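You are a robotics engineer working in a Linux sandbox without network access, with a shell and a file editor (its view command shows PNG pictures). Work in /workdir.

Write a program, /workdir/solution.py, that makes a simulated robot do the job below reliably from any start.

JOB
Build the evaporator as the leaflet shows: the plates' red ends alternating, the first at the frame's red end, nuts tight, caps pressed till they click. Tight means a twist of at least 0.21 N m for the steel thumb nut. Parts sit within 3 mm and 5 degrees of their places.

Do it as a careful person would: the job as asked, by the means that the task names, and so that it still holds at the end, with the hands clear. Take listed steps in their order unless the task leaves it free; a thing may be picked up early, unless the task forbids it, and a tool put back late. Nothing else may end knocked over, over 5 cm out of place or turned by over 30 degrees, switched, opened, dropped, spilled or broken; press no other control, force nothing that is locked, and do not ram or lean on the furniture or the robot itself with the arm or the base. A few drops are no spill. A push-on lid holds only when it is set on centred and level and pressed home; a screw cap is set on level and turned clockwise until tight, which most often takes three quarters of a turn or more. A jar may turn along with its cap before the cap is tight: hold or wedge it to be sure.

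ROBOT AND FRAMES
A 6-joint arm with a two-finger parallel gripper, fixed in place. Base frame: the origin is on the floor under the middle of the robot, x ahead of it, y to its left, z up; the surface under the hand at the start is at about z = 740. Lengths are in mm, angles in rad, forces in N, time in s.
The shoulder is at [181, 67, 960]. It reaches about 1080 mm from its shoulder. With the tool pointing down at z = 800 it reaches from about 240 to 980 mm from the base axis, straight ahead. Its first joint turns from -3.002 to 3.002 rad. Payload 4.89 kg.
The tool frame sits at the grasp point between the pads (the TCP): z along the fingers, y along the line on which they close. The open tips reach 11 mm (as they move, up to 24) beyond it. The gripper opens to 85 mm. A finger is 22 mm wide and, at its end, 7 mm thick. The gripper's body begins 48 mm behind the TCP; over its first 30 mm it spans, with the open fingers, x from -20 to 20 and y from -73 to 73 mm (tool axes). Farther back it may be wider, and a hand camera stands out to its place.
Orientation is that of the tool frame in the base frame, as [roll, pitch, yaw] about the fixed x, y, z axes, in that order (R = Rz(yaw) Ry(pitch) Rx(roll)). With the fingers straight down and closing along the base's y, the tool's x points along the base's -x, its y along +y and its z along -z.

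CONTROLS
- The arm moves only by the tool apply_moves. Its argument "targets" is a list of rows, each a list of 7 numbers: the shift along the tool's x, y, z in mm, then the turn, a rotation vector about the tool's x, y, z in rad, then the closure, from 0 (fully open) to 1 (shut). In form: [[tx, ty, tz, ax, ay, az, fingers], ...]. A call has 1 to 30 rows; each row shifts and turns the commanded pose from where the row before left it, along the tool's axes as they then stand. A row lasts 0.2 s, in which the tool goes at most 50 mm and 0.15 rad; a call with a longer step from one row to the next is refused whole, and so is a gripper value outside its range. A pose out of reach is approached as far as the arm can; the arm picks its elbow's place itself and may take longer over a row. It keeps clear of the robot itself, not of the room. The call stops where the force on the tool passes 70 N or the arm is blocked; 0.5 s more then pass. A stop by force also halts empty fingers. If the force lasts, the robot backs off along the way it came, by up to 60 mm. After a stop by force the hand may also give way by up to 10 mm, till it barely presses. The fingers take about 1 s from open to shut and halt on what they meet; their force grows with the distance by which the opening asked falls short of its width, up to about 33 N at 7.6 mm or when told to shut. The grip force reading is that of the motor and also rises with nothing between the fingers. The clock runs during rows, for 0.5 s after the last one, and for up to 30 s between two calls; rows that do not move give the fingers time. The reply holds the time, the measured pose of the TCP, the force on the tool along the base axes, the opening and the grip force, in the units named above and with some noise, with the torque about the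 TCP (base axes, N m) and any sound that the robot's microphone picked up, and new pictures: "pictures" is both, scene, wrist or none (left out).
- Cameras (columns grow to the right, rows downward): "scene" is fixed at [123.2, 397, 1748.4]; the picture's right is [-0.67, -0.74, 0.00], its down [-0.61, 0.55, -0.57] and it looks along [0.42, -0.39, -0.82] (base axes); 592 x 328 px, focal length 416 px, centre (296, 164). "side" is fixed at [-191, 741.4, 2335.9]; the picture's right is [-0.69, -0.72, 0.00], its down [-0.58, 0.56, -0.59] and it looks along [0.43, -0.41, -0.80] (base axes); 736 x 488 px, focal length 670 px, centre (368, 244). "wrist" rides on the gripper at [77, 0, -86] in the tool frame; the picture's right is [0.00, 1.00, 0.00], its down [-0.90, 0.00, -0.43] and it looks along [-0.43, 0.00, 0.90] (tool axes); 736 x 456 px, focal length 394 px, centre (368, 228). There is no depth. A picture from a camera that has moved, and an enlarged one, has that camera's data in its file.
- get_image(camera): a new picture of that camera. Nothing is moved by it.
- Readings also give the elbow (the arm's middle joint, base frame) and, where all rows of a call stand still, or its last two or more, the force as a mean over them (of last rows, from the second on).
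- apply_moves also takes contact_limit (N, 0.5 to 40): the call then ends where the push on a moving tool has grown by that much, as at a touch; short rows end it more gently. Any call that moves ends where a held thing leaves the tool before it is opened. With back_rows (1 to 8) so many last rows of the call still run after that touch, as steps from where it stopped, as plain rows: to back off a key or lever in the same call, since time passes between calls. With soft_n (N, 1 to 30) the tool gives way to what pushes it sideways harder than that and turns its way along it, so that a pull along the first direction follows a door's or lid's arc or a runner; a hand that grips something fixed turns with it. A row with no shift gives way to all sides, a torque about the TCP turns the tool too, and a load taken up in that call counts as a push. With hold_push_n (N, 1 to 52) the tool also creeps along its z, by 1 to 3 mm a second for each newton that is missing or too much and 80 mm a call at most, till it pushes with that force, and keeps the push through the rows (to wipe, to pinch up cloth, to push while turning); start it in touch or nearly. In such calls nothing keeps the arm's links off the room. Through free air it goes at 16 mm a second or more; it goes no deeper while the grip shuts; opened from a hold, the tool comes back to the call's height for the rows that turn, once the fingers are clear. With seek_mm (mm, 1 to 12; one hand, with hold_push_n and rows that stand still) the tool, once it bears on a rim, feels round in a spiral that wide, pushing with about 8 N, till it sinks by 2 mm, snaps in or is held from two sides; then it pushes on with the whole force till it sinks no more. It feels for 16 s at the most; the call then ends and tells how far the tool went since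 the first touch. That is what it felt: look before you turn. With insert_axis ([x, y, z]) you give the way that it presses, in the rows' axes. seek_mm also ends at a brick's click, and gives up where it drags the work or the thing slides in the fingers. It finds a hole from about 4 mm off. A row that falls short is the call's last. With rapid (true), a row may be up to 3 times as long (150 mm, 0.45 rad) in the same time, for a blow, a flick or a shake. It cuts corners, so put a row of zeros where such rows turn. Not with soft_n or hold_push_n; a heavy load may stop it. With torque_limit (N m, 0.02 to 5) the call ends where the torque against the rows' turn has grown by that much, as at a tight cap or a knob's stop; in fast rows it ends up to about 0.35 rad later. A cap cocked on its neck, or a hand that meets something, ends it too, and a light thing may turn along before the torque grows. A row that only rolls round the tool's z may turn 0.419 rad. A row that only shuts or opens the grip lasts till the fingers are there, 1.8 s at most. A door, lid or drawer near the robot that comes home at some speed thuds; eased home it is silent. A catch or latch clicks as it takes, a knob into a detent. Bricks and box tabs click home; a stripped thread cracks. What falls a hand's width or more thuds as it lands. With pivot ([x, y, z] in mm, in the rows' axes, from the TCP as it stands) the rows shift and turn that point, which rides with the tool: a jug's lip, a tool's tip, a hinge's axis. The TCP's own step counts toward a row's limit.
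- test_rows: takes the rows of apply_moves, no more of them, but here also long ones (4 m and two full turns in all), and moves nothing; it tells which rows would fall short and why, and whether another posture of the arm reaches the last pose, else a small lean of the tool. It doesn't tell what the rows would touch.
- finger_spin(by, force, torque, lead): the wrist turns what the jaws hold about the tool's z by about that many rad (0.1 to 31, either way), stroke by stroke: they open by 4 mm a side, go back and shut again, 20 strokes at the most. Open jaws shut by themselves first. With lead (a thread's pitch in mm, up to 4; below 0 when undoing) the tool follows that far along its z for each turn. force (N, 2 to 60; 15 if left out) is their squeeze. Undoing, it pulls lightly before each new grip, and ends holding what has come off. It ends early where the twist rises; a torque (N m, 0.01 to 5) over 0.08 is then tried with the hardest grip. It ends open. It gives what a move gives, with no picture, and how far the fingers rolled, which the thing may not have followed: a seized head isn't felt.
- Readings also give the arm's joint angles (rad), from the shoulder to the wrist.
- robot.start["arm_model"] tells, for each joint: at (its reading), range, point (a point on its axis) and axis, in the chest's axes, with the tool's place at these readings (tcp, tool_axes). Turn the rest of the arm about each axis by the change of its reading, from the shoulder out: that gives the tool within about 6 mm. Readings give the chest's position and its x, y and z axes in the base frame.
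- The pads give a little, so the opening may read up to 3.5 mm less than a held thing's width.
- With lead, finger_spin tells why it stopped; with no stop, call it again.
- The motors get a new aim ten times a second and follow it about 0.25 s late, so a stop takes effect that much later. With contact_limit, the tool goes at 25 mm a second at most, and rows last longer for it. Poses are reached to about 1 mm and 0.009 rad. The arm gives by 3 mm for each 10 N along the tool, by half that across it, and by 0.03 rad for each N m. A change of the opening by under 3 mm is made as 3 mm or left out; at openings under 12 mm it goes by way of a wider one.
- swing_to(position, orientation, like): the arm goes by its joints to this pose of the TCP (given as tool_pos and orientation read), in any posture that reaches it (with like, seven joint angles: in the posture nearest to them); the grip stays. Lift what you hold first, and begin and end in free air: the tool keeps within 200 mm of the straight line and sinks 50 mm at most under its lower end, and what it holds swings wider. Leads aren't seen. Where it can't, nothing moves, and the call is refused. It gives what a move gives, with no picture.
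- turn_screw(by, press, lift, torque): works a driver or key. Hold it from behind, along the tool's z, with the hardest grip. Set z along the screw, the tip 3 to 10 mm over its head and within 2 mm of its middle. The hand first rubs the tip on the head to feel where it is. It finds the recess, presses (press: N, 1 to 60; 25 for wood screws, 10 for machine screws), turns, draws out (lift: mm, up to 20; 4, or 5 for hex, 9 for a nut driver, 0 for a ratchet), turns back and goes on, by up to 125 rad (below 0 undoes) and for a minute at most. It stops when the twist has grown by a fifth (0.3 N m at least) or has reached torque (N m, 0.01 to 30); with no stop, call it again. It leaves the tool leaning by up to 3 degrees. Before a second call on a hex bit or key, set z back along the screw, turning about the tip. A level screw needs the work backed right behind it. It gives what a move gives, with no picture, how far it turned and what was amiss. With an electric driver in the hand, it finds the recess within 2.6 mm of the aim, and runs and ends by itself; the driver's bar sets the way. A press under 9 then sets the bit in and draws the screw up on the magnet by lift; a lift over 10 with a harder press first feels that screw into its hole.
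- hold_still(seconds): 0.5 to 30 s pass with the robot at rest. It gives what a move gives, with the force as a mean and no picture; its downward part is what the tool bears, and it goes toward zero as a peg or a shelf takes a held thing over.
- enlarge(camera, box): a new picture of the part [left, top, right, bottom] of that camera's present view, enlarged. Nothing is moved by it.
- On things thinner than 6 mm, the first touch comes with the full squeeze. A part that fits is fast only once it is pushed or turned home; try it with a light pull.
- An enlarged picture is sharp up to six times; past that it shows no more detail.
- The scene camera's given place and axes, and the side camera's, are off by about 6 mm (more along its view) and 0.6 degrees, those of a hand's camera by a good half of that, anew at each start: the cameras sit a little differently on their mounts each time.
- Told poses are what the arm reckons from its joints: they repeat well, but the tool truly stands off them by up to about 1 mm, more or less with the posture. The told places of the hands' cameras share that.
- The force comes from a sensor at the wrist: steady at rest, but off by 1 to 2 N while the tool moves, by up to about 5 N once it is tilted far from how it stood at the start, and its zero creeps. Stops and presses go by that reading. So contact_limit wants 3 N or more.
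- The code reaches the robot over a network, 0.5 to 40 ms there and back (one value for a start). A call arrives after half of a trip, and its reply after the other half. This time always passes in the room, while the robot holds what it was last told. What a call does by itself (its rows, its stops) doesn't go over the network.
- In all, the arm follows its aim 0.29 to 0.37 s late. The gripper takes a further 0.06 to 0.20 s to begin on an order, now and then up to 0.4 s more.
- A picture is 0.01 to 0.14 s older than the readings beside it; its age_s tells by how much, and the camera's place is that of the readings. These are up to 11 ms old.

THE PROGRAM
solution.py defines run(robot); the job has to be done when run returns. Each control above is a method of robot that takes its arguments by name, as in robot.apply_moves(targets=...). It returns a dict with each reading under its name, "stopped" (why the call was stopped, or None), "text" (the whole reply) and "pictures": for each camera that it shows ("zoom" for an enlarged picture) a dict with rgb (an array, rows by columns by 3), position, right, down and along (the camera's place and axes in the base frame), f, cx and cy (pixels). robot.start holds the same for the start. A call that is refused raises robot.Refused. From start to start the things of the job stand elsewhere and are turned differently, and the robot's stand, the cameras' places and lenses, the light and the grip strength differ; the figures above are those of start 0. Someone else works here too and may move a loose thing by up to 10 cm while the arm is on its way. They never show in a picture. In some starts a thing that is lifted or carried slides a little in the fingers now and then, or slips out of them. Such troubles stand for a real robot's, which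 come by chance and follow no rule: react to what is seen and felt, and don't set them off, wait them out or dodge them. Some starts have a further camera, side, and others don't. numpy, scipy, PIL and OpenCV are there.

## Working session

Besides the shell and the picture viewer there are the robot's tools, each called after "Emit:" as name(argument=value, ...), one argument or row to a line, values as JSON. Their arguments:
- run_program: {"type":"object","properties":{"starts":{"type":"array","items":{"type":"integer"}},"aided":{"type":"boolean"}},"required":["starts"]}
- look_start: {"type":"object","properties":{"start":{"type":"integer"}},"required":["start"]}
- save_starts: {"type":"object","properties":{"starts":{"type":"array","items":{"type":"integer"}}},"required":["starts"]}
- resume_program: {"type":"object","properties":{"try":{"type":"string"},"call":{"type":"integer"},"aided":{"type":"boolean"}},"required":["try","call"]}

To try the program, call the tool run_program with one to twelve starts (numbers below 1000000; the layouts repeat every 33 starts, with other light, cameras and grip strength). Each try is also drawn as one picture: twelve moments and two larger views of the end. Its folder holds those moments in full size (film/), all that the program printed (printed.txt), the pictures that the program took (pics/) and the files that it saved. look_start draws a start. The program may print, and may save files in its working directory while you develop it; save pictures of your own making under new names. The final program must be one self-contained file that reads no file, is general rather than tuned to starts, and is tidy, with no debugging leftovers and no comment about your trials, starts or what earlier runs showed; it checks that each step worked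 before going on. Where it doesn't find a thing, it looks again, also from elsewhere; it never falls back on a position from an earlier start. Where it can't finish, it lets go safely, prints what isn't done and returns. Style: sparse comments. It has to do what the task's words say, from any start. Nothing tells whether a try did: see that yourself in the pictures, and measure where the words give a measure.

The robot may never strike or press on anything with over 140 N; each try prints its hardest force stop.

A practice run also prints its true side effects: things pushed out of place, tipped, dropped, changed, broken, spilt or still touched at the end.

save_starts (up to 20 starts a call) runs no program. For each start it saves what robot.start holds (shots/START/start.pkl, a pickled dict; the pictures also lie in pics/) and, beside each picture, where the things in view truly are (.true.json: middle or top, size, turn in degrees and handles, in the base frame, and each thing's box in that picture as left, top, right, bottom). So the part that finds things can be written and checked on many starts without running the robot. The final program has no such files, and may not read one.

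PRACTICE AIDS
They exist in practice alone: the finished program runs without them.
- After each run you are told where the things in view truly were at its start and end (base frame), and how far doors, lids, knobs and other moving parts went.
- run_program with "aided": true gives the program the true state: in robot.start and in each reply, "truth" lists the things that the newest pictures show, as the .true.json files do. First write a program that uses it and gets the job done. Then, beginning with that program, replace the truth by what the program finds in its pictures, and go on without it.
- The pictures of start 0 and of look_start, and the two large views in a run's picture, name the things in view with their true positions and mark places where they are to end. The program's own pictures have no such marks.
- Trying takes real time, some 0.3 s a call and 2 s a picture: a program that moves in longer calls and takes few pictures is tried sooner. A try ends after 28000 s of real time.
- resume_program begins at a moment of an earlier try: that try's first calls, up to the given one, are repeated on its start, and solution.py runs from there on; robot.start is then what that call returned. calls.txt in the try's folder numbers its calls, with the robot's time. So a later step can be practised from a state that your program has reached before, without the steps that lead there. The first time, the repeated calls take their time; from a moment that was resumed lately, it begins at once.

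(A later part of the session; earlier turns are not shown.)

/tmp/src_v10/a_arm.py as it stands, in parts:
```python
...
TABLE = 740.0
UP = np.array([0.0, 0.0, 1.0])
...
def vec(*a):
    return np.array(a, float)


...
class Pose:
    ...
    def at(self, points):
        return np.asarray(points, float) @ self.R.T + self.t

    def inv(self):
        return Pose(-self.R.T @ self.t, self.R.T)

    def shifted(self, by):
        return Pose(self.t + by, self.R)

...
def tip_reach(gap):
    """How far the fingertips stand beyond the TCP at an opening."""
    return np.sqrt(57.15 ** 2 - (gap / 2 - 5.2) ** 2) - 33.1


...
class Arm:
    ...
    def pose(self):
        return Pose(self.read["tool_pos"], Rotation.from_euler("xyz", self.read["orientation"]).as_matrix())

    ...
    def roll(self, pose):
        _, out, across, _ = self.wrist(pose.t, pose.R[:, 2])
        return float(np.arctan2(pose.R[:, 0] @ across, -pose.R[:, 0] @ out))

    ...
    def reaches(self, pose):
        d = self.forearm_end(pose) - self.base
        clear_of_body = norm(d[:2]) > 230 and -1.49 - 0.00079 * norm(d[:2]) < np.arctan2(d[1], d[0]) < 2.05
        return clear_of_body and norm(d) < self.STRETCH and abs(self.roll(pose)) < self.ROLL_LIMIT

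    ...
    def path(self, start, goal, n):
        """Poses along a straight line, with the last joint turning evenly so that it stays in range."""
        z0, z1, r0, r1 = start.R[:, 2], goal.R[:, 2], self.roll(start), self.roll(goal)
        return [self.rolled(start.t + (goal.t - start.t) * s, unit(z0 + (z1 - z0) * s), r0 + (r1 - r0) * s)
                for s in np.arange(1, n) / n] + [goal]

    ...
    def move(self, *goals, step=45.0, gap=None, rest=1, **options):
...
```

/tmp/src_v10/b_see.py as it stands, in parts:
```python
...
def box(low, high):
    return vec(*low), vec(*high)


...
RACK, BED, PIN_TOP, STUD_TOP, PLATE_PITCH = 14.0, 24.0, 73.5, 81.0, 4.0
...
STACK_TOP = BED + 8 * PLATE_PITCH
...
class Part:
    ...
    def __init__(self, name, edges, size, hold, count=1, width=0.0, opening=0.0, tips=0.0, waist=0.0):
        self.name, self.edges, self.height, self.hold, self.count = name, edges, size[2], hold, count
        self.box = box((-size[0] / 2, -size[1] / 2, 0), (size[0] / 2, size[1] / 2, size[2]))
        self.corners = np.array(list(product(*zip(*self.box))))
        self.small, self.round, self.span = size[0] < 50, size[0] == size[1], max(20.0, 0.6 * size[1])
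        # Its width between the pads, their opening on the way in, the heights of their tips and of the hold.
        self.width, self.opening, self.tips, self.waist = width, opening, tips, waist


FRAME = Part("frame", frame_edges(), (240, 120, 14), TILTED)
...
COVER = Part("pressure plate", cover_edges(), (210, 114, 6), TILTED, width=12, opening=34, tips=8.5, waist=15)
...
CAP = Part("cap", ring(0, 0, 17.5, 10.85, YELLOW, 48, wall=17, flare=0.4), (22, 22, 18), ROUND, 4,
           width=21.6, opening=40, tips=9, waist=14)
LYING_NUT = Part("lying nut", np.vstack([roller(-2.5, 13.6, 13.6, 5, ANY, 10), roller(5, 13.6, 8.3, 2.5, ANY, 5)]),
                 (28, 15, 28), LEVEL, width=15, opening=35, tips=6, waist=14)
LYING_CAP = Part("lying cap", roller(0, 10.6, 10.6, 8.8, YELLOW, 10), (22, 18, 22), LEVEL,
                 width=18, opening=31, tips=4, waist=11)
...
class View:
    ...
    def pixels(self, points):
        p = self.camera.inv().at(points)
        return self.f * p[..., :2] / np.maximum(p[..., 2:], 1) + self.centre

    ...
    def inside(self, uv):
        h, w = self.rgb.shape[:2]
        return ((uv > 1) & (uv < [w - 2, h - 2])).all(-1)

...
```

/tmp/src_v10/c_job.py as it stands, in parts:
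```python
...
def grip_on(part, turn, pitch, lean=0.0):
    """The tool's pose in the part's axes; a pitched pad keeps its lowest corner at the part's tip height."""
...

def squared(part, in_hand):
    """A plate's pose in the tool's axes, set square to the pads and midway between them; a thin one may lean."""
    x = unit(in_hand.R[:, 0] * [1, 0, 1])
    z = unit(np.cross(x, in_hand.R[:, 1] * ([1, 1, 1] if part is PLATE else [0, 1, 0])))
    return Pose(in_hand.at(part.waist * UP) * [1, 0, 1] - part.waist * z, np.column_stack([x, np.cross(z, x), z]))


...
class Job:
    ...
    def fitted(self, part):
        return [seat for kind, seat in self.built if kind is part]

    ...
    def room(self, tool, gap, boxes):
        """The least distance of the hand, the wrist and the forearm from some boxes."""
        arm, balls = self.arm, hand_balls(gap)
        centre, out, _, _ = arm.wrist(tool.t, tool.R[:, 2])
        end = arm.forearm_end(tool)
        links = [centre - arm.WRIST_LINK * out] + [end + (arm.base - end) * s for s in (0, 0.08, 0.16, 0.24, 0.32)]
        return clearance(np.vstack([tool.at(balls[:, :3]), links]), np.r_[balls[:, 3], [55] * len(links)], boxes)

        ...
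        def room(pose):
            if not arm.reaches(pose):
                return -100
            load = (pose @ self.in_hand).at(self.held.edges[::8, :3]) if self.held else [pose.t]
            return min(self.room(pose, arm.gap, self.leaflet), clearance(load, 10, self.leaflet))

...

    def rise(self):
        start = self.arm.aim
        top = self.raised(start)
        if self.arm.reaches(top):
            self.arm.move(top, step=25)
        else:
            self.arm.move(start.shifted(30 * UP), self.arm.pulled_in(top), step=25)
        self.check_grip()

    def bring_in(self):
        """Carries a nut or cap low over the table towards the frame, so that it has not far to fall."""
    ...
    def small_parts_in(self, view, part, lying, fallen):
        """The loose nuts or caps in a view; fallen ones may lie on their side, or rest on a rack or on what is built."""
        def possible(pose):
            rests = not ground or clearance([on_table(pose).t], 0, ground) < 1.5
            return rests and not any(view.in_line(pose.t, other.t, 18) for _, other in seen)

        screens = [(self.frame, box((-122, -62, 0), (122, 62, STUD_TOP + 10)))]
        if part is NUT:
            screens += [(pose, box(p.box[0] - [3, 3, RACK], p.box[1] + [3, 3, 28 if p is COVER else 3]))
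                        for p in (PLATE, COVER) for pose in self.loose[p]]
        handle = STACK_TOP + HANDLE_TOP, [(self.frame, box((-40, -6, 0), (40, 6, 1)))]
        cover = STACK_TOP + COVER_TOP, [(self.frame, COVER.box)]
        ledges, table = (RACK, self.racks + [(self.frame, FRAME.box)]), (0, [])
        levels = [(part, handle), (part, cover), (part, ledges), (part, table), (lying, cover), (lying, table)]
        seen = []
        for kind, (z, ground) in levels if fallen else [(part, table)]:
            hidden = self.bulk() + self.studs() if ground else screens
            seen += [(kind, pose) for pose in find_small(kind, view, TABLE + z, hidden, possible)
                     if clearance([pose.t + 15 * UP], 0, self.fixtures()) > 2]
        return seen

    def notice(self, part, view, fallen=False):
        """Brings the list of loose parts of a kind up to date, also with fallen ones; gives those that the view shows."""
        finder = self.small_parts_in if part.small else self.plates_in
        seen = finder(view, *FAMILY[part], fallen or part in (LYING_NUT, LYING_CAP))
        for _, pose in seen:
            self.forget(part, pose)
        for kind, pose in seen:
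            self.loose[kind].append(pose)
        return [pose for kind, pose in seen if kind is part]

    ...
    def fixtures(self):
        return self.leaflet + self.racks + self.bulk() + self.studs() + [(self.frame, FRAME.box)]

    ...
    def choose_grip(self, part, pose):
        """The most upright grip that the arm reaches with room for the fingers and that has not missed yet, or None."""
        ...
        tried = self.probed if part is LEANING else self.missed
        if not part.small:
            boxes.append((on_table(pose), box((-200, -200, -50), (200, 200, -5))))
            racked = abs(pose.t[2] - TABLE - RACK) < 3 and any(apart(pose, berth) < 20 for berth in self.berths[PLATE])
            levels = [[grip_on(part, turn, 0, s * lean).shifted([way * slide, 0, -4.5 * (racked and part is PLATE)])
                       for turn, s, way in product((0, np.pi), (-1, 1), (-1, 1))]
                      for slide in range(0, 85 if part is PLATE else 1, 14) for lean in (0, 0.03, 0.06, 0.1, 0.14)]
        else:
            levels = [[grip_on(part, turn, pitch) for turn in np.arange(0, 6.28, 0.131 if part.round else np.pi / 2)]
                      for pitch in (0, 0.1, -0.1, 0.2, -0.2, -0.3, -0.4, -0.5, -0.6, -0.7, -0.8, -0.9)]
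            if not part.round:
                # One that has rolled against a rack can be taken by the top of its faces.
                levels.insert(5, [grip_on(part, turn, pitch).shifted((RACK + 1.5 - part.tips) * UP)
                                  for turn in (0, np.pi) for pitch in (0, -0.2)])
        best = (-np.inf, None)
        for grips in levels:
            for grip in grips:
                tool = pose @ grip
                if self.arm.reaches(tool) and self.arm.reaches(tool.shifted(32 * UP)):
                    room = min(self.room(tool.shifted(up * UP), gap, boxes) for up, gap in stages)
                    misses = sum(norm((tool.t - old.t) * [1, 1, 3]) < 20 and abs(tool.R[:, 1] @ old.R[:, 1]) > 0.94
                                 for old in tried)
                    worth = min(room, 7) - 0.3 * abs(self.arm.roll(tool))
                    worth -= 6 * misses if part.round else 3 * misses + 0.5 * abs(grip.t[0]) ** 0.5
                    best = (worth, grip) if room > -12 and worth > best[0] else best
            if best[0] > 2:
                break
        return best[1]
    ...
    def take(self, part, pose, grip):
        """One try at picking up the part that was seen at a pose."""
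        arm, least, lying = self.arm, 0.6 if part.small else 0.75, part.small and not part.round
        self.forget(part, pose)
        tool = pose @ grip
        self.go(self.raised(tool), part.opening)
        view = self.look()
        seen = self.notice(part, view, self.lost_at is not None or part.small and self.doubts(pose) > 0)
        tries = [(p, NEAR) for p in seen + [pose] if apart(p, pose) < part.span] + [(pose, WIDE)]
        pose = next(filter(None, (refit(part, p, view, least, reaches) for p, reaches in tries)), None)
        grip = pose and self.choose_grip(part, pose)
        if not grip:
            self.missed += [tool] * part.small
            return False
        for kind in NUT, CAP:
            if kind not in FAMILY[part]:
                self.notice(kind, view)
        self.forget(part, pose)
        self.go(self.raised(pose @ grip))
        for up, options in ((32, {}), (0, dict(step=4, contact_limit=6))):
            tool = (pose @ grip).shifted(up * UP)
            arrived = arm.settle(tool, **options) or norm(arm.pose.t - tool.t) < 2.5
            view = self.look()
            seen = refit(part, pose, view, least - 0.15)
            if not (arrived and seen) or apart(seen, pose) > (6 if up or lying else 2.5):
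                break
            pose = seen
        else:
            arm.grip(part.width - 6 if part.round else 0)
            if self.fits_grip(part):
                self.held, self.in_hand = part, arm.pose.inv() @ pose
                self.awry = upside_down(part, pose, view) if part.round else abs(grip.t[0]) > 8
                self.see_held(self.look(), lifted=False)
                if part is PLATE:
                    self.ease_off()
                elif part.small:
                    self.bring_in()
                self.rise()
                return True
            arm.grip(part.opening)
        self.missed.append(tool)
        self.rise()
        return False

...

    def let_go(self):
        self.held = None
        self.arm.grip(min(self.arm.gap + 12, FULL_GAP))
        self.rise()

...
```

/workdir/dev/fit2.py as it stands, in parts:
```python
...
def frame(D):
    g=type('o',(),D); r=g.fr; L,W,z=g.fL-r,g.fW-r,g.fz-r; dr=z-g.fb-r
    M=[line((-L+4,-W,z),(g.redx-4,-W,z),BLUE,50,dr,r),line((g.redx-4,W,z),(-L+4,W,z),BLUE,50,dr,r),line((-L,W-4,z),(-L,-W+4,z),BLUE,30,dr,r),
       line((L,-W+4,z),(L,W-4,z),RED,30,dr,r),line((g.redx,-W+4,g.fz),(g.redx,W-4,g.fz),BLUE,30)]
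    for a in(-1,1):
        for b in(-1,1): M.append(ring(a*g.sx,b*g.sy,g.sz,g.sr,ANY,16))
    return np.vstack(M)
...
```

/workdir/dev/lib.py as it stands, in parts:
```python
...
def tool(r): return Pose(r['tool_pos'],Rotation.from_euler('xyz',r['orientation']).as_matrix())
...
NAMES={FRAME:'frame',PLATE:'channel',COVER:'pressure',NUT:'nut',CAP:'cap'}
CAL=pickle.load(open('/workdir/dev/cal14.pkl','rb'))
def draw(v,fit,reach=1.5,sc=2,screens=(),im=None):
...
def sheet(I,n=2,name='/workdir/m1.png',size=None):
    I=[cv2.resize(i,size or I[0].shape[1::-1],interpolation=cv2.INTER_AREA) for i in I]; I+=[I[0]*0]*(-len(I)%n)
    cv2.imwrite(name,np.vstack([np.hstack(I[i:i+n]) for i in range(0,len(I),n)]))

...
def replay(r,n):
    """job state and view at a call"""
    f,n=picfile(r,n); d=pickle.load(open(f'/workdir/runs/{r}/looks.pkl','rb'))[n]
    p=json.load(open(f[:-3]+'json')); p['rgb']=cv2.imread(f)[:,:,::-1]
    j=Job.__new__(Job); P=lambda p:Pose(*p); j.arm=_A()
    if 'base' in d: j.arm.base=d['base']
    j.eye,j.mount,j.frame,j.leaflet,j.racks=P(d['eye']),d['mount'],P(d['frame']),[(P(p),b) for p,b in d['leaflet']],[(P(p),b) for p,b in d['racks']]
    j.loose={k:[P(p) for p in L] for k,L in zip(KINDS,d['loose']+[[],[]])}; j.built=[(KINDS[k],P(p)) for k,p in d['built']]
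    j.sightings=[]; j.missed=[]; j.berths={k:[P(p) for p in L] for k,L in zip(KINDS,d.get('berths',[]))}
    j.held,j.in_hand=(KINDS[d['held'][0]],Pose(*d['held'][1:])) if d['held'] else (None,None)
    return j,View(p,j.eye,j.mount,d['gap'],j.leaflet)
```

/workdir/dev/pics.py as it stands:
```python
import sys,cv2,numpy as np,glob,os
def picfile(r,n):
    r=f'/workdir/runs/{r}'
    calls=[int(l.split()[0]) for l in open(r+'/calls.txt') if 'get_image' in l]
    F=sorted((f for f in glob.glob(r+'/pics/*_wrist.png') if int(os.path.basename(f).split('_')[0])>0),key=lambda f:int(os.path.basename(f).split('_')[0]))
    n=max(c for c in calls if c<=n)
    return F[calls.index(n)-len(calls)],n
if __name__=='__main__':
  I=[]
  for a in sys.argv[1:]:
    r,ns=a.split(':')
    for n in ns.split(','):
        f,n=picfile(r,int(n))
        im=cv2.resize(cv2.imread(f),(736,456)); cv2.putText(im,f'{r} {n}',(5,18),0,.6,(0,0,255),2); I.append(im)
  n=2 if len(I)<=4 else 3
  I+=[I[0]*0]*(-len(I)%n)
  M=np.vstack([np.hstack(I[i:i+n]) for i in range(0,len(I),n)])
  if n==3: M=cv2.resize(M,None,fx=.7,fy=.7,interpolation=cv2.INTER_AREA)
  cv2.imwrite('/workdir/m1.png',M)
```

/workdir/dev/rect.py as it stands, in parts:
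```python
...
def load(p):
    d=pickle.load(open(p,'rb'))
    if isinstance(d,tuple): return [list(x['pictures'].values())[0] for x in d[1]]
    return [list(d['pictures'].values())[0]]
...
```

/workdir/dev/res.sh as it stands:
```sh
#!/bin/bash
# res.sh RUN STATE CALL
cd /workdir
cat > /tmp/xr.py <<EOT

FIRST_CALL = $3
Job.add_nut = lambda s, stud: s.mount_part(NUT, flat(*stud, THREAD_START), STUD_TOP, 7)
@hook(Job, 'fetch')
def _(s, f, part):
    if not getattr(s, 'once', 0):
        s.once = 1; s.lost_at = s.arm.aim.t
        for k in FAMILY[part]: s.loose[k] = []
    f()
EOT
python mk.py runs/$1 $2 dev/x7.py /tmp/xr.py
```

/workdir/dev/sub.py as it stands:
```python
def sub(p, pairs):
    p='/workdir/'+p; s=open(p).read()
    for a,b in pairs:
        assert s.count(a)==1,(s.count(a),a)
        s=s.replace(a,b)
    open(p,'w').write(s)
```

View /workdir/runs/046_start78/film.png

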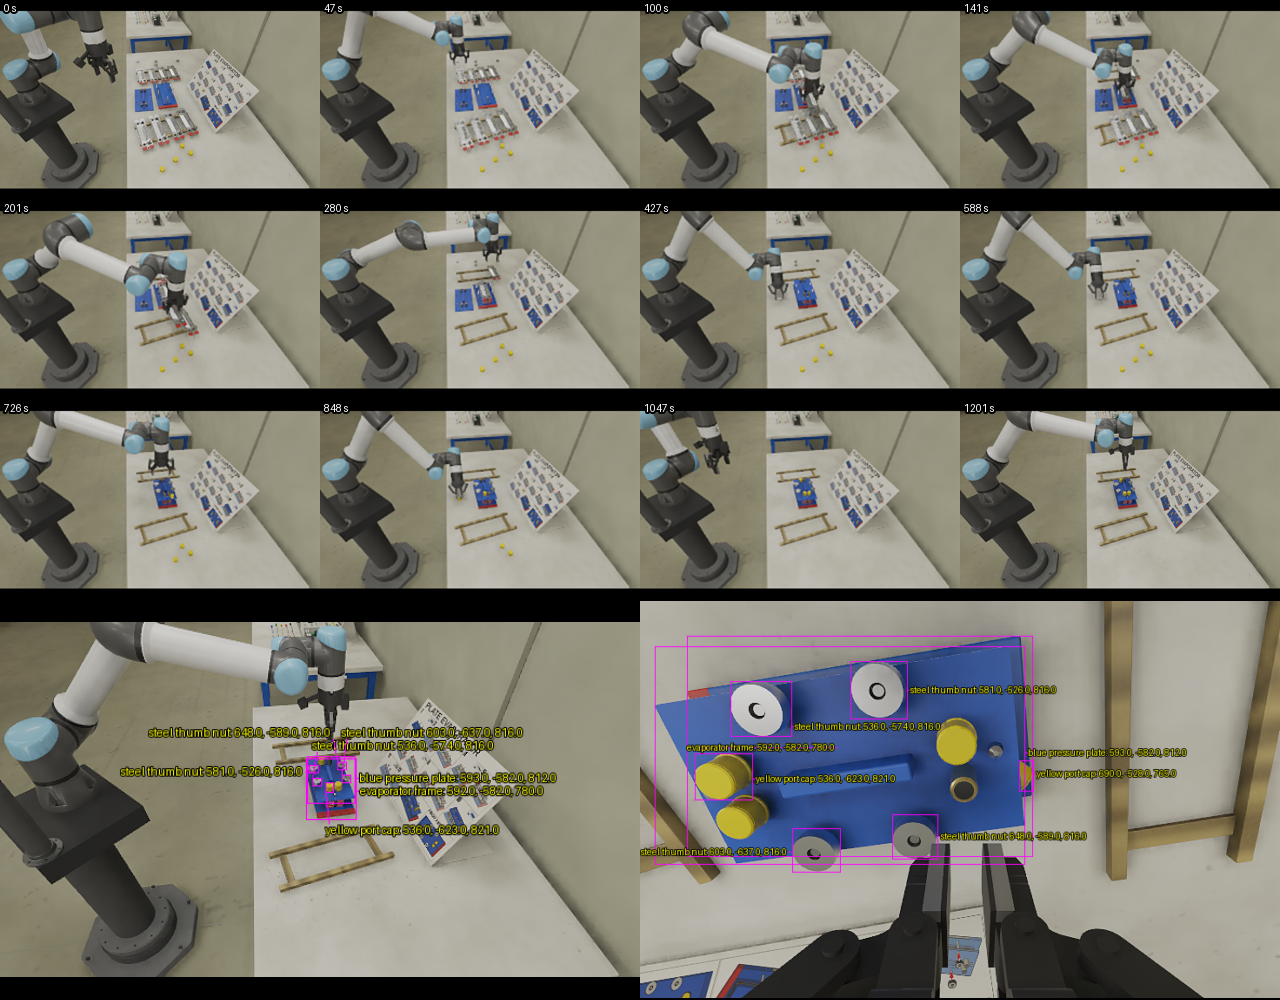

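```bash
cd /workdir; cat > /tmp/q.py <<'E'
import sys; sys.path.insert(0,'/workdir/dev')
from lib import *
r='046_start78'
looks=pickle.load(open(f'/workdir/runs/{r}/looks.pkl','rb'))
I=[]
for n in sorted(looks):
    if n<712: continue
    j,v=replay(r,n)
    p=vec(690,-528,765)
    uv=v.pixels(p)
    if v.inside(uv) and v.camera.inv().at(p)[2]>0:
        im=np.clip(v.rgb[:,:,::-1]*150,0,255).astype(np.uint8)
        c=cv2.getRectSubPix(im,(80,80),(float(uv[0]),float(uv[1])))
        c=cv2.resize(c,(240,240),interpolation=cv2.INTER_CUBIC); cv2.putText(c,str(n),(5,18),0,.6,(0,0,255),2); I.append(c)
print(j.frame.inv().at(p),len(I))
sheet(I[:35],7)
E
python /tmp/q.py
```

```text
[-105.66   34.32   25.39] 32
```

View /workdir/m1.png

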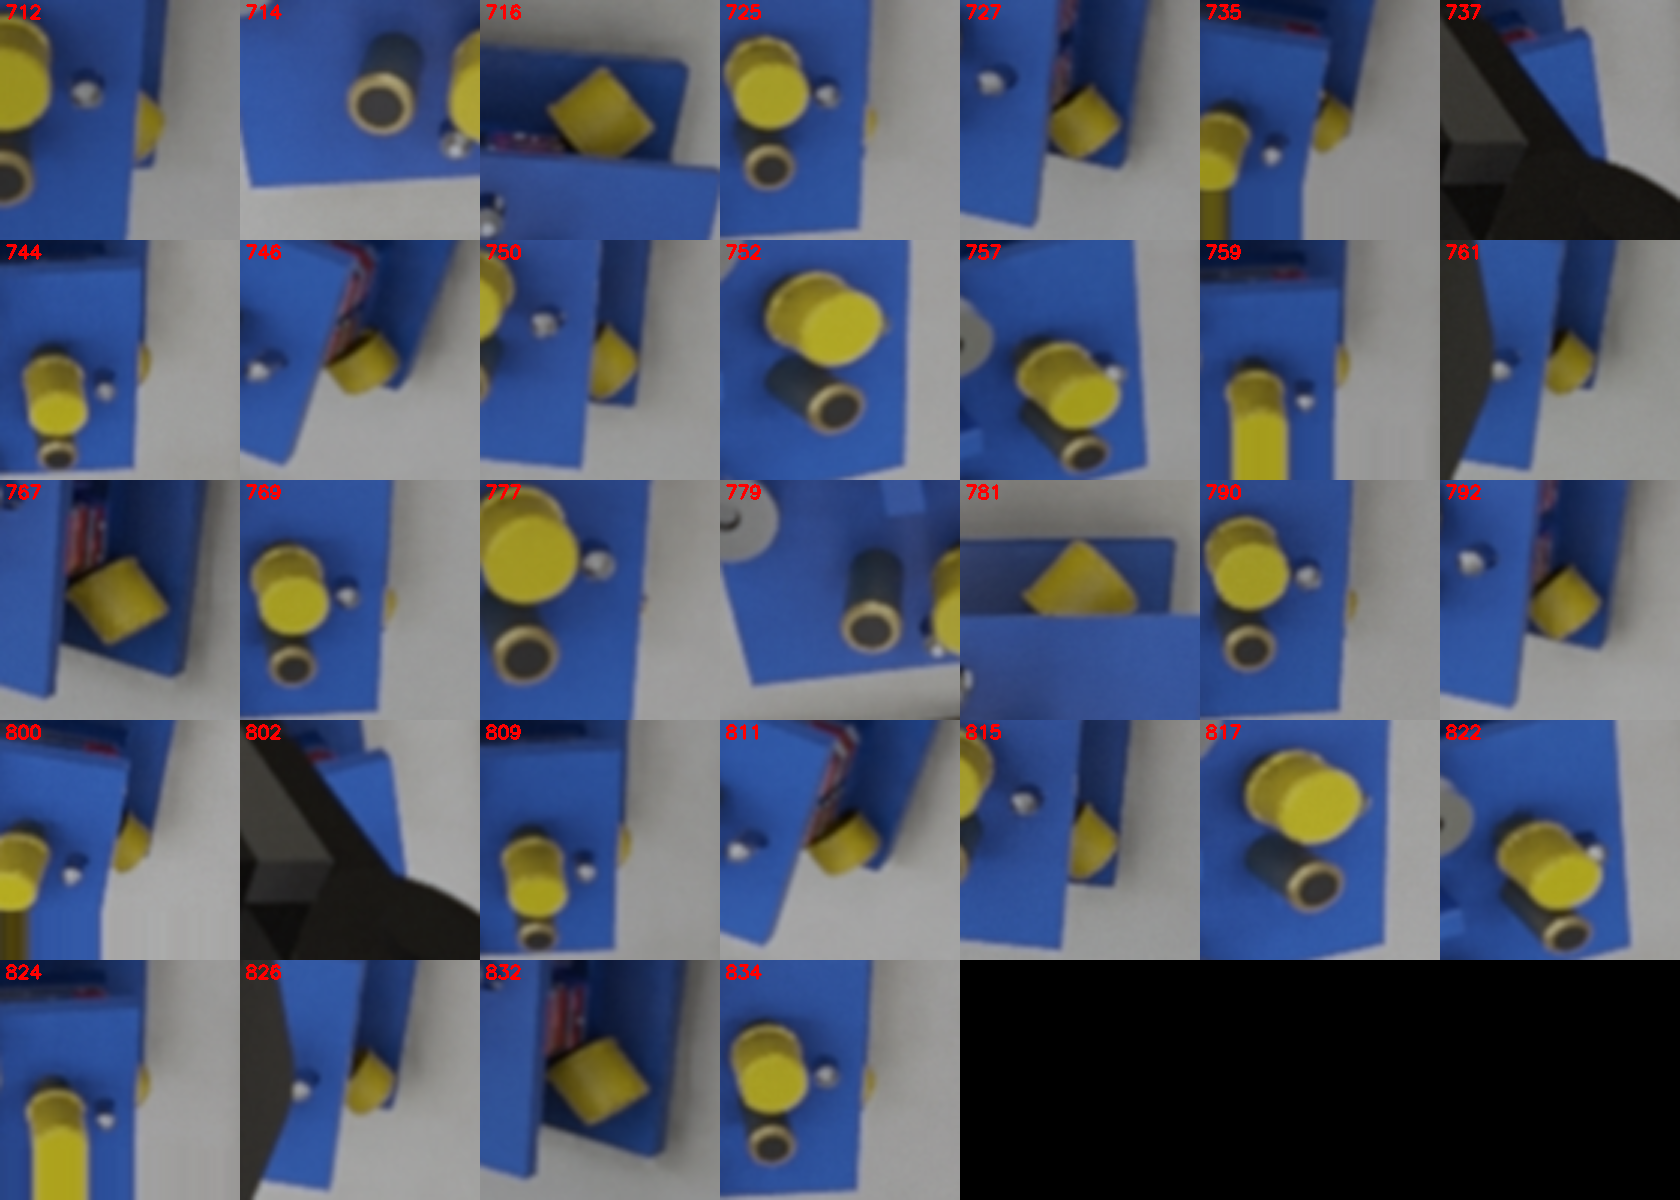

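```bash
cd /workdir; cat dev/sub.py; python - <<'E'
import sys; sys.path.insert(0,'/workdir/dev')
from sub import sub
sub('src/c_job.py',[("""        ledges, table = (RACK, self.racks + [(self.frame, FRAME.box)]), (0, [])
        levels = [(part, handle), (part, cover), (part, ledges), (part, table), (lying, cover), (lying, table)]
""","""        base, table = (RACK, [(self.frame, FRAME.box)]), (0, [])
        ledges = RACK, self.racks + base[1]
        levels = [(part, level) for level in (handle, cover, ledges, table)]
        levels += [(lying, level) for level in (cover, table, base)]
""")])
E
cat > /tmp/q.py <<'E'
import sys; sys.path.insert(0,'/workdir/dev')
from lib import *
r='046_start78'
looks=pickle.load(open(f'/workdir/runs/{r}/looks.pkl','rb'))
for n in sorted(looks):
    if n<712 or n>776: continue
    j,v=replay(r,n); j.probed=[]
    for k,p in j.small_parts_in(v,CAP,LYING_CAP,True):
        g=j.choose_grip(k,p)
        q=j.frame.inv()@p
        print(n,k.name,q.t,round(q.yaw,2), g and ((q@g).t,(q@g).R[:,2], j.room(p@g,k.opening,j.fixtures()), j.room((p@g).shifted(40*UP),k.opening,j.fixtures())))
E
python /tmp/q.py
```

```text
def sub(p, pairs):
    p='/workdir/'+p; s=open(p).read()
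    for a,b in pairs:
        assert s.count(a)==1,(s.count(a),a)
        s=s.replace(a,b)
    open(p,'w').write(s)
716 lying cap [-105.7    35.06   14.4 ] -2.29 (array([-111.75,   40.34,   44.75]), array([ 0.29, -0.25, -0.92]), -2.2539018703997566, -0.04740385796139979)
727 lying cap [-105.72   35.45   14.4 ] -2.37 (array([-111.38,   41.15,   44.75]), array([ 0.27, -0.27, -0.92]), -2.38059563652485, -0.05622992197103738)
746 lying cap [-105.69   35.15   14.4 ] 0.81 (array([-111.54,   40.65,   44.75]), array([ 0.28, -0.26, -0.92]), -2.3635862827737633, -0.05482008809071903)
767 lying cap [-105.14   35.04   14.39] 0.83 (array([-111.07,   40.45,   44.75]), array([ 0.28, -0.26, -0.92]), -2.3507119518304, -0.055360671942040085)
```

```bash
cd /workdir; python - <<'E'
import sys; sys.path.insert(0,'/workdir/dev')
from sub import sub
sub('src/c_job.py',[("""                elif part.small:
                    self.bring_in()
""","""                elif part.small:
                    self.draw_out()
                    self.bring_in()
"""),("""    def let_go(self):
""","""    def draw_out(self):
        \"\"\"Draws the nut or cap just gripped out from under the pressure plate, the shortest way.\"\"\"
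        place = self.frame.inv().at((self.arm.aim @ self.in_hand).t)
        depth = vec(*COVER.box[1][:2] + 17, STACK_TOP) - np.abs(place)
        if depth.min() > 0:
            axis = np.argmin(depth[:2])
            way = self.frame.R[:, axis] * np.sign(place[axis]) * depth[axis]
            self.arm.move(self.arm.aim.shifted(way + 2 * UP), step=5, contact_limit=8)

    def let_go(self):
""")])
E
cat dev/x7.py; dev/res.sh 046_start78 710 710
```

```text
LAST_STEP = unpack(Job.__new__(Job), pickle.loads(base64.b64decode(STATE))) + 1
1680 lines
```

Emit:
resume_program(
  try="runs/046_start78",
  call=710,
)

```text
start 78: the program ran to its end; ended at 3904 s after 1790 calls; force stops 0; side effects: none; picture: runs/047_start78/film.png
truly, at the start (base frame, mm): evaporator frame middle [592.0, -582.0, 780.0], turned -133.0 degrees; channel plate middle [663.0, -319.0, 756.0], turned -130.0 degrees; channel plate middle [272.0, -674.0, 756.0], turned -125.0 degrees; channel plate middle [725.0, -374.0, 756.0], turned -131.0 degrees; channel plate middle [341.0, -720.0, 756.0], turned -126.0 degrees; channel plate middle [787.0, -429.0, 756.0], turned -130.0 degrees; channel plate middle [410.0, -766.0, 756.0], turned -125.0 degrees; channel plate middle [849.0, -484.0, 756.0], turned -131.0 degrees; channel plate middle [479.0, -812.0, 756.0], turned -126.0 degrees; blue pressure plate middle [482.0, -494.0, 756.0], turned -137.0 degrees; steel thumb nut middle [905.0, -269.0, 748.0], turned 80.0 degrees; steel thumb nut middle [815.0, -143.0, 748.0], turned 41.0 degrees; steel thumb nut middle [862.0, -305.0, 748.0], turned 77.0 degrees; steel thumb nut middle [1026.0, -415.0, 748.0], turned -51.0 degrees; yellow port cap middle [176.0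, -864.0, 749.0], turned 44.0 degrees; yellow port cap middle [330.0, -875.0, 749.0], turned -148.0 degrees
truly, at the end (base frame, mm): evaporator frame middle [592.0, -582.0, 780.0], turned -133.0 degrees; channel plate middle [592.0, -582.0, 766.0], turned -134.0 degrees; channel plate middle [592.0, -582.0, 770.0], turned 47.0 degrees; channel plate middle [592.0, -582.0, 774.0], turned -133.0 degrees; channel plate middle [591.0, -582.0, 778.0], turned 46.0 degrees; channel plate middle [593.0, -582.0, 786.0], turned 46.0 degrees; channel plate middle [592.0, -582.0, 782.0], turned -134.0 degrees; channel plate middle [592.0, -582.0, 794.0], turned 46.0 degrees; channel plate middle [593.0, -582.0, 790.0], turned -133.0 degrees; blue pressure plate middle [593.0, -582.0, 812.0], turned -133.0 degrees; steel thumb nut middle [536.0, -574.0, 816.0], turned 133.0 degrees; steel thumb nut middle [581.0, -526.0, 816.0], turned -1.0 degrees; steel thumb nut middle [603.0, -637.0, 816.0], turned 53.0 degrees; steel thumb nut middle [648.0, -589.0, 816.0], turned -116.0 degrees; yellow port cap middle [536.0, -623.0, 821.0], turned 98.0 degrees; yellow port cap middle [690.0, -529.0, 765.0], turned -87.0 degrees
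solution.py", line 143, in rows
    self.note(self.robot.apply_moves(targets=rows[i:i + 30], **options))
              ~~~~~~~~~~~~~~~~~~~~~~^^^^^^^^^^^^^^^^^^^^^^^^^^^^^^^^^^^
  File "solution.py", line 1534, in g
    if s.n > 2500: raise TooLong
                   ^^^^^^^^^^^^^
<run_path>.TooLong

2501 search cap@710+6 miss lying@718 search cap@718+6 miss lying@726 search cap@726+6 miss lying@734 search cap@734+65 miss lying@801 dislodge@801 search cap@866+65 miss lying@933 search cap@933+65 miss lying@1000 search cap@1000+65 miss lying@1067 search cap@1067+65 miss lying@1134 dislodge@1134 search cap@1199+65 miss lying@1266 search cap@1266+65 miss lying@1333 search cap@1333+65 miss lying@1400 search cap@1400+65 miss lying@1467 dislodge@1467 search cap@1532+65 miss lying@1599 search cap@1599+65 miss lying@1666 search cap@1666+65 miss lying@1733 search cap@1733+65 miss lying@1800 dislodge@1800 search cap@1865+65 miss lying@1932 search cap@1932+65 miss lying@1999 search cap@1999+65 miss lying@2066 search cap@2066+65 miss lying@2133 dislodge@2133 search cap@2198+65 miss lying@2265 search cap@2265+65 miss lying@2332 search cap@2332+65 miss lying@2399 search cap@2399+65 miss lying@2466 dislodge@2466
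```

```bash
cd /workdir; python - <<'E'
import sys; sys.path.insert(0,'/workdir/dev')
from sub import sub
sub('src/c_job.py',[("""                    self.draw_out()
""",""),("""    def draw_out(self):
        \"\"\"Draws the nut or cap just gripped out from under the pressure plate, the shortest way.\"\"\"
        place = self.frame.inv().at((self.arm.aim @ self.in_hand).t)
        depth = vec(*COVER.box[1][:2] + 17, STACK_TOP) - np.abs(place)
        if depth.min() > 0:
            axis = np.argmin(depth[:2])
            way = self.frame.R[:, axis] * np.sign(place[axis]) * depth[axis]
            self.arm.move(self.arm.aim.shifted(way + 2 * UP), step=5, contact_limit=8)

""",""),("""    def rise(self):
        start = self.arm.aim
""","""    def draw_out(self):
        \"\"\"Takes the fingertips out from under the pressure plate, the shortest way.\"\"\"
        tips = self.frame.inv().at(self.arm.aim.at([0, 0, tip_reach(self.arm.gap)]))
        depth = vec(*COVER.box[1][:2] + 22, STACK_TOP - 5) - np.abs(tips)
        if depth.min() > 0:
            axis = np.argmin(depth[:2])
            way = self.frame.R[:, axis] * np.sign(tips[axis]) * depth[axis]
            self.arm.move(self.arm.aim.shifted(way + 2 * UP), step=5, contact_limit=8)

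    def rise(self):
        if self.fitted(COVER):
            self.draw_out()
        start = self.arm.aim
"""),
("""def squared(part, in_hand):
""","""def backed(part, tool, by):
    \"\"\"A place on the way in to a grip: straight above it, or back along the fingers for a part on its side.\"\"\"
    return tool.shifted(by * (-tool.R[:, 2] if part.lying else UP))


def squared(part, in_hand):
"""),
("""                                  for turn in (0, np.pi) for pitch in (0, -0.2)])
""","""                                  for turn in (0, np.pi) for pitch in (0, -0.2)])
            if part.lying and pose.t[2] > TABLE + RACK / 2:
                levels[6:] = [[grip_on(part, turn, pitch) for turn in (0, np.pi)] for pitch in (0.3, 0.45, 0.6)]
"""),
("room = min(self.room(tool.shifted(up * UP), gap, boxes) for up, gap in stages)","room = min(self.room(backed(part, tool, up), gap, boxes) for up, gap in stages)"),
("""        arm, least, lying = self.arm, 0.6 if part.small else 0.75, part.small and not part.round
""","""        arm, least = self.arm, 0.6 if part.small else 0.75
"""),
("tool = (pose @ grip).shifted(up * UP)","tool = backed(part, pose @ grip, up)"),
("(6 if up or lying else 2.5)","(6 if up or part.lying else 2.5)"),
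("fallen or part in (LYING_NUT, LYING_CAP))","fallen or part.lying)"),
])
sub('src/b_see.py',[("""        self.small, self.round, self.span = size[0] < 50, size[0] == size[1], max(20.0, 0.6 * size[1])
""","""        self.small, self.round, self.span = size[0] < 50, size[0] == size[1], max(20.0, 0.6 * size[1])
        self.lying = self.small and not self.round
""")])
E
python /tmp/q.py; grep -n "lying" dev/trace.py dev/x*.py
```

```text
716 lying cap [-105.7    35.06   14.4 ] -2.29 (array([-108.46,   37.43,   44.04]), array([ 0.15, -0.13, -0.98]), -5.143020604160839, -0.533089227488972)
727 lying cap [-105.72   35.45   14.4 ] -2.37 (array([-108.3 ,   38.02,   44.05]), array([ 0.14, -0.14, -0.98]), -5.423122963681543, -0.5370269890028112)
746 lying cap [-105.69   35.15   14.4 ] 0.81 (array([-108.36,   37.62,   44.04]), array([ 0.14, -0.13, -0.98]), -5.341550361609793, -0.5355875982012321)
767 lying cap [-105.14   35.04   14.39] 0.83 (array([-107.85,   37.47,   44.04]), array([ 0.14, -0.13, -0.98]), -5.3022745498237285, -0.5361588433751194)
```

```bash
cd /workdir; cat > /tmp/q2.py <<'E'
import sys; sys.path.insert(0,'/workdir/dev')
from lib import *
r='046_start78'
j,v=replay(r,716); j.probed=[]
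for k,p in j.small_parts_in(v,CAP,LYING_CAP,True):
  for pitch in (0,.2,.3,.45,.6,-.3,-.45,-.6,-.8):
    for turn in (0,np.pi/2,np.pi,-np.pi/2):
        g=grip_on(k,turn,pitch); t=p@g
        rs=[j.room(t,k.opening,[b]) for b in j.fixtures()]
        print(pitch,round(turn,1),j.arm.reaches(t),round(j.arm.roll(t),2),round(min(rs),1),j.fixtures()[int(np.argmin(rs))][1],round(j.room(backed(k,t,40),k.opening,j.fixtures()),1))
E
python /tmp/q2.py
```

```text
0 0 True -2.52 -20.6 (array([-100.,  -28.,    0.]), array([100.,  28.,  56.])) -1.4
0 1.6 True 2.19 -8.6 (array([-102.,  -54.,   56.]), array([102.,  54.,  60.])) -1.3
0 3.1 True 0.62 -20.6 (array([-100.,  -28.,    0.]), array([100.,  28.,  56.])) -1.4
0 -1.6 True -0.95 -8.6 (array([-102.,  -54.,   56.]), array([102.,  54.,  60.])) -1.3
0.2 0 True -2.57 -17.4 (array([-100.,  -28.,    0.]), array([100.,  28.,  56.])) -4.5
0.2 1.6 True 2.25 -5.1 (array([-102.,  -54.,   56.]), array([102.,  54.,  60.])) 0.1
0.2 3.1 True 0.65 -21.1 (array([-100.,  -28.,    0.]), array([100.,  28.,  56.])) -1.5
0.2 -1.6 True -1.0 -7.6 (array([-102.,  -54.,   56.]), array([102.,  54.,  60.])) -1.4
0.3 0 True -2.6 -15.6 (array([-100.,  -28.,    0.]), array([100.,  28.,  56.])) -2.2
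0.3 1.6 True 2.28 -3.2 (array([-102.,  -54.,   56.]), array([102.,  54.,  60.])) 1.2
0.3 3.1 True 0.65 -19.5 (array([-100.,  -28.,    0.]), array([100.,  28.,  56.])) -1.8
0.3 -1.6 True -1.02 -7.8 (array([-102.,  -54.,   56.]), array([102.,  54.,  60.])) -2.2
0.45 0 True -2.64 -12.7 (array([-100.,  -28.,    0.]), array([100.,  28.,  56.])) -4.1
0.45 1.6 True 2.35 -1.8 (array([-102.,  -54.,   56.]), array([102.,  54.,  60.])) 3.0
0.45 3.1 True 0.66 -17.0 (array([-100.,  -28.,    0.]), array([100.,  28.,  56.])) -0.9
0.45 -1.6 True -1.03 -19.8 (array([-46.75, -59.75,   0.  ]), array([-19.25, -32.25,  83.  ])) -4.2
0.6 0 False -2.7 -11.5 (array([-102.,  -54.,   56.]), array([102.,  54.,  60.])) -6.1
0.6 1.6 False 2.42 0.3 (array([-102.,  -54.,   56.]), array([102.,  54.,  60.])) 6.5
0.6 3.1 True 0.65 -14.3 (array([-100.,  -28.,    0.]), array([100.,  28.,  56.])) 1.1
0.6 -1.6 True -1.04 -18.3 (array([-79.8, -24.3,   0. ]), array([-58.2,  -2.7,  88.5])) -6.0
-0.3 0 True -2.49 -19.5 (array([-100.,  -28.,    0.]), array([100.,  28.,  56.])) -1.8
-0.3 1.6 True 2.13 -7.8 (array([-102.,  -54.,   56.]), array([102.,  54.,  60.])) -2.2
-0.3 3.1 True 0.55 -15.6 (array([-100.,  -28.,    0.]), array([100.,  28.,  56.])) -2.2
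-0.3 -1.6 True -0.86 -3.2 (array([-102.,  -54.,   56.]), array([102.,  54.,  60.])) 1.2
-0.45 0 True -2.48 -17.0 (array([-100.,  -28.,    0.]), array([100.,  28.,  56.])) -0.9
-0.45 1.6 True 2.11 -10.8 (array([-79.8, -24.3,   0. ]), array([-58.2,  -2.7,  88.5])) -4.2
-0.45 3.1 True 0.5 -12.7 (array([-100.,  -28.,    0.]), array([100.,  28.,  56.])) -4.1
-0.45 -1.6 True -0.8 -1.8 (array([-102.,  -54.,   56.]), array([102.,  54.,  60.])) 3.0
-0.6 0 True -2.49 -14.3 (array([-100.,  -28.,    0.]), array([100.,  28.,  56.])) 1.1
-0.6 1.6 True 2.1 -18.3 (array([-79.8, -24.3,   0. ]), array([-58.2,  -2.7,  88.5])) -6.0
-0.6 3.1 False 0.45 -11.5 (array([-102.,  -54.,   56.]), array([102.,  54.,  60.])) -6.1
-0.6 -1.6 False -0.72 0.3 (array([-102.,  -54.,   56.]), array([102.,  54.,  60.])) 6.5
-0.8 0 True -2.54 -10.7 (array([-100.,  -28.,    0.]), array([100.,  28.,  56.])) 3.5
-0.8 1.6 True 2.11 -26.1 (array([-79.8, -24.3,   0. ]), array([-58.2,  -2.7,  88.5])) -12.7
-0.8 3.1 False 0.37 -20.9 (array([-46.75,  32.25,   0.  ]), array([-19.25,  59.75,  83.  ])) -8.9
-0.8 -1.6 False -0.61 4.4 (array([-102.,  -54.,   56.]), array([102.,  54.,  60.])) 14.1
```

```bash
cd /workdir; python - <<'E'
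import sys; sys.path.insert(0,'/workdir/dev')
from sub import sub
sub('src/c_job.py',[("""            levels = [[grip_on(part, turn, pitch) for turn in np.arange(0, 6.28, 0.131 if part.round else np.pi / 2)]
                      for pitch in (0, 0.1, -0.1, 0.2, -0.2, -0.3, -0.4, -0.5, -0.6, -0.7, -0.8, -0.9)]
            if not part.round:
""","""            # One that lies on the frame may be under the pressure plate; the camera has to see it from outside.
            tucked = part.lying and abs(pose.t[2] - TABLE - RACK) < 3
            pitches = np.arange(0, 0.75, 0.1) if tucked else [0, 0.1, -0.1, 0.2, *np.arange(-0.2, -0.95, -0.1)]
            levels = [[grip_on(part, turn, pitch) for turn in np.arange(0, 6.28, 0.131 if part.round else np.pi / 2)]
                      for pitch in pitches]
            if part.lying:
"""),("""            if part.lying and pose.t[2] > TABLE + RACK / 2:
                levels[6:] = [[grip_on(part, turn, pitch) for turn in (0, np.pi)] for pitch in (0.3, 0.45, 0.6)]
""","")])
E
python /tmp/q.py; dev/res.sh 046_start78 710 710; sed -i 's/s.n > 2500/s.n > CAP_CALLS/' dev/trace.py; grep -n "CAP_CALLS" dev/trace.py; sed -i '1i CAP_CALLS = FIRST_CALL + 500 if FIRST_CALL else 2500' dev/trace.py;  dev/res.sh 046_start78 710 710; head -5 dev/trace.py
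```

```text
716 lying cap [-105.7    35.06   14.4 ] -2.29 (array([-111.75,   40.34,   44.75]), array([ 0.29, -0.25, -0.92]), -2.2539018703997566, -0.04740385796139979)
727 lying cap [-105.72   35.45   14.4 ] -2.37 (array([-111.38,   41.15,   44.75]), array([ 0.27, -0.27, -0.92]), -2.38059563652485, -0.05622992197103738)
746 lying cap [-105.69   35.15   14.4 ] 0.81 (array([-111.54,   40.65,   44.75]), array([ 0.28, -0.26, -0.92]), -2.3635862827737633, -0.05482008809071903)
767 lying cap [-105.14   35.04   14.39] 0.83 (array([-111.07,   40.45,   44.75]), array([ 0.28, -0.26, -0.92]), -2.3507119518304, -0.055360671942040085)
1690 lines
14:            if s.n > CAP_CALLS: raise TooLong
1691 lines
CAP_CALLS = FIRST_CALL + 500 if FIRST_CALL else 2500


import pickle, base64, traceback
np.set_printoptions(precision=1, suppress=True, linewidth=220, legacy='1.25')
```

Emit:
resume_program(
  try="runs/046_start78",
  call=710,
)

```text
start 78: the program ran to its end; ended at 1794 s after 500 calls; force stops 0; side effects: none; picture: runs/048_start78/film.png
truly, at the start (base frame, mm): evaporator frame middle [592.0, -582.0, 780.0], turned -133.0 degrees; channel plate middle [663.0, -319.0, 756.0], turned -130.0 degrees; channel plate middle [272.0, -674.0, 756.0], turned -125.0 degrees; channel plate middle [725.0, -374.0, 756.0], turned -131.0 degrees; channel plate middle [341.0, -720.0, 756.0], turned -126.0 degrees; channel plate middle [787.0, -429.0, 756.0], turned -130.0 degrees; channel plate middle [410.0, -766.0, 756.0], turned -125.0 degrees; channel plate middle [849.0, -484.0, 756.0], turned -131.0 degrees; channel plate middle [479.0, -812.0, 756.0], turned -126.0 degrees; blue pressure plate middle [482.0, -494.0, 756.0], turned -137.0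 degrees; steel thumb nut middle [905.0, -269.0, 748.0], turned 80.0 degrees; steel thumb nut middle [815.0, -143.0, 748.0], turned 41.0 degrees; steel thumb nut middle [862.0, -305.0, 748.0], turned 77.0 degrees; steel thumb nut middle [1026.0, -415.0, 748.0], turned -51.0 degrees; yellow port cap middle [176.0, -864.0, 749.0], turned 44.0 degrees; yellow port cap middle [330.0, -875.0, 749.0], turned -148.0 degrees
truly, at the end (base frame, mm): evaporator frame middle [592.0, -582.0, 780.0], turned -133.0 degrees; channel plate middle [592.0, -581.0, 766.0], turned -134.0 degrees; channel plate middle [592.0, -581.0, 770.0], turned 46.0 degrees; channel plate middle [592.0, -582.0, 774.0], turned -134.0 degrees; channel plate middle [591.0, -582.0, 778.0], turned 47.0 degrees; channel plate middle [592.0, -582.0, 786.0], turned 46.0 degrees; blue pressure plate middle [593.0, -581.0, 812.0], turned -134.0 degrees; steel thumb nut middle [536.0, -574.0, 816.0], turned 134.0 degrees; steel thumb nut middle [581.0, -526.0, 816.0], turned -1.0 degrees; steel thumb nut middle [603.0, -637.0, 816.0], turned 53.0 degrees; steel thumb nut middle [648.0, -589.0, 816.0], turned -116.0 degrees; yellow port cap middle [535.0, -621.0, 821.0], turned 98.0 degrees; yellow port cap middle [690.0, -527.0, 764.0], turned -87.0 degrees; yellow port cap middle [554.0, -640.0, 821.0], turned 139.0 degrees; yellow port cap middle [631.0, -522.0, 821.0], turned -115.0 degrees; plate rest middle [376.0, -743.0, 747.0], turned -124.0 degrees
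y", line 143, in rows
    self.note(self.robot.apply_moves(targets=rows[i:i + 30], **options))
              ~~~~~~~~~~~~~~~~~~~~~~^^^^^^^^^^^^^^^^^^^^^^^^^^^^^^^^^^^
  File "solution.py", line 1545, in g
    if s.n > CAP_CALLS: raise TooLong
                        ^^^^^^^^^^^^^
<run_path>.TooLong

1211 search cap@710+6 miss lying@718 miss cap@720 miss lying@732 search cap@732+65 miss lying@810 dislodge@810 search cap@875+65 miss lying@953 search cap@953+65 miss lying@1031 search cap@1031+65 miss lying@1105 search cap@1105+65 miss lying@1176 dislodge@1176
```

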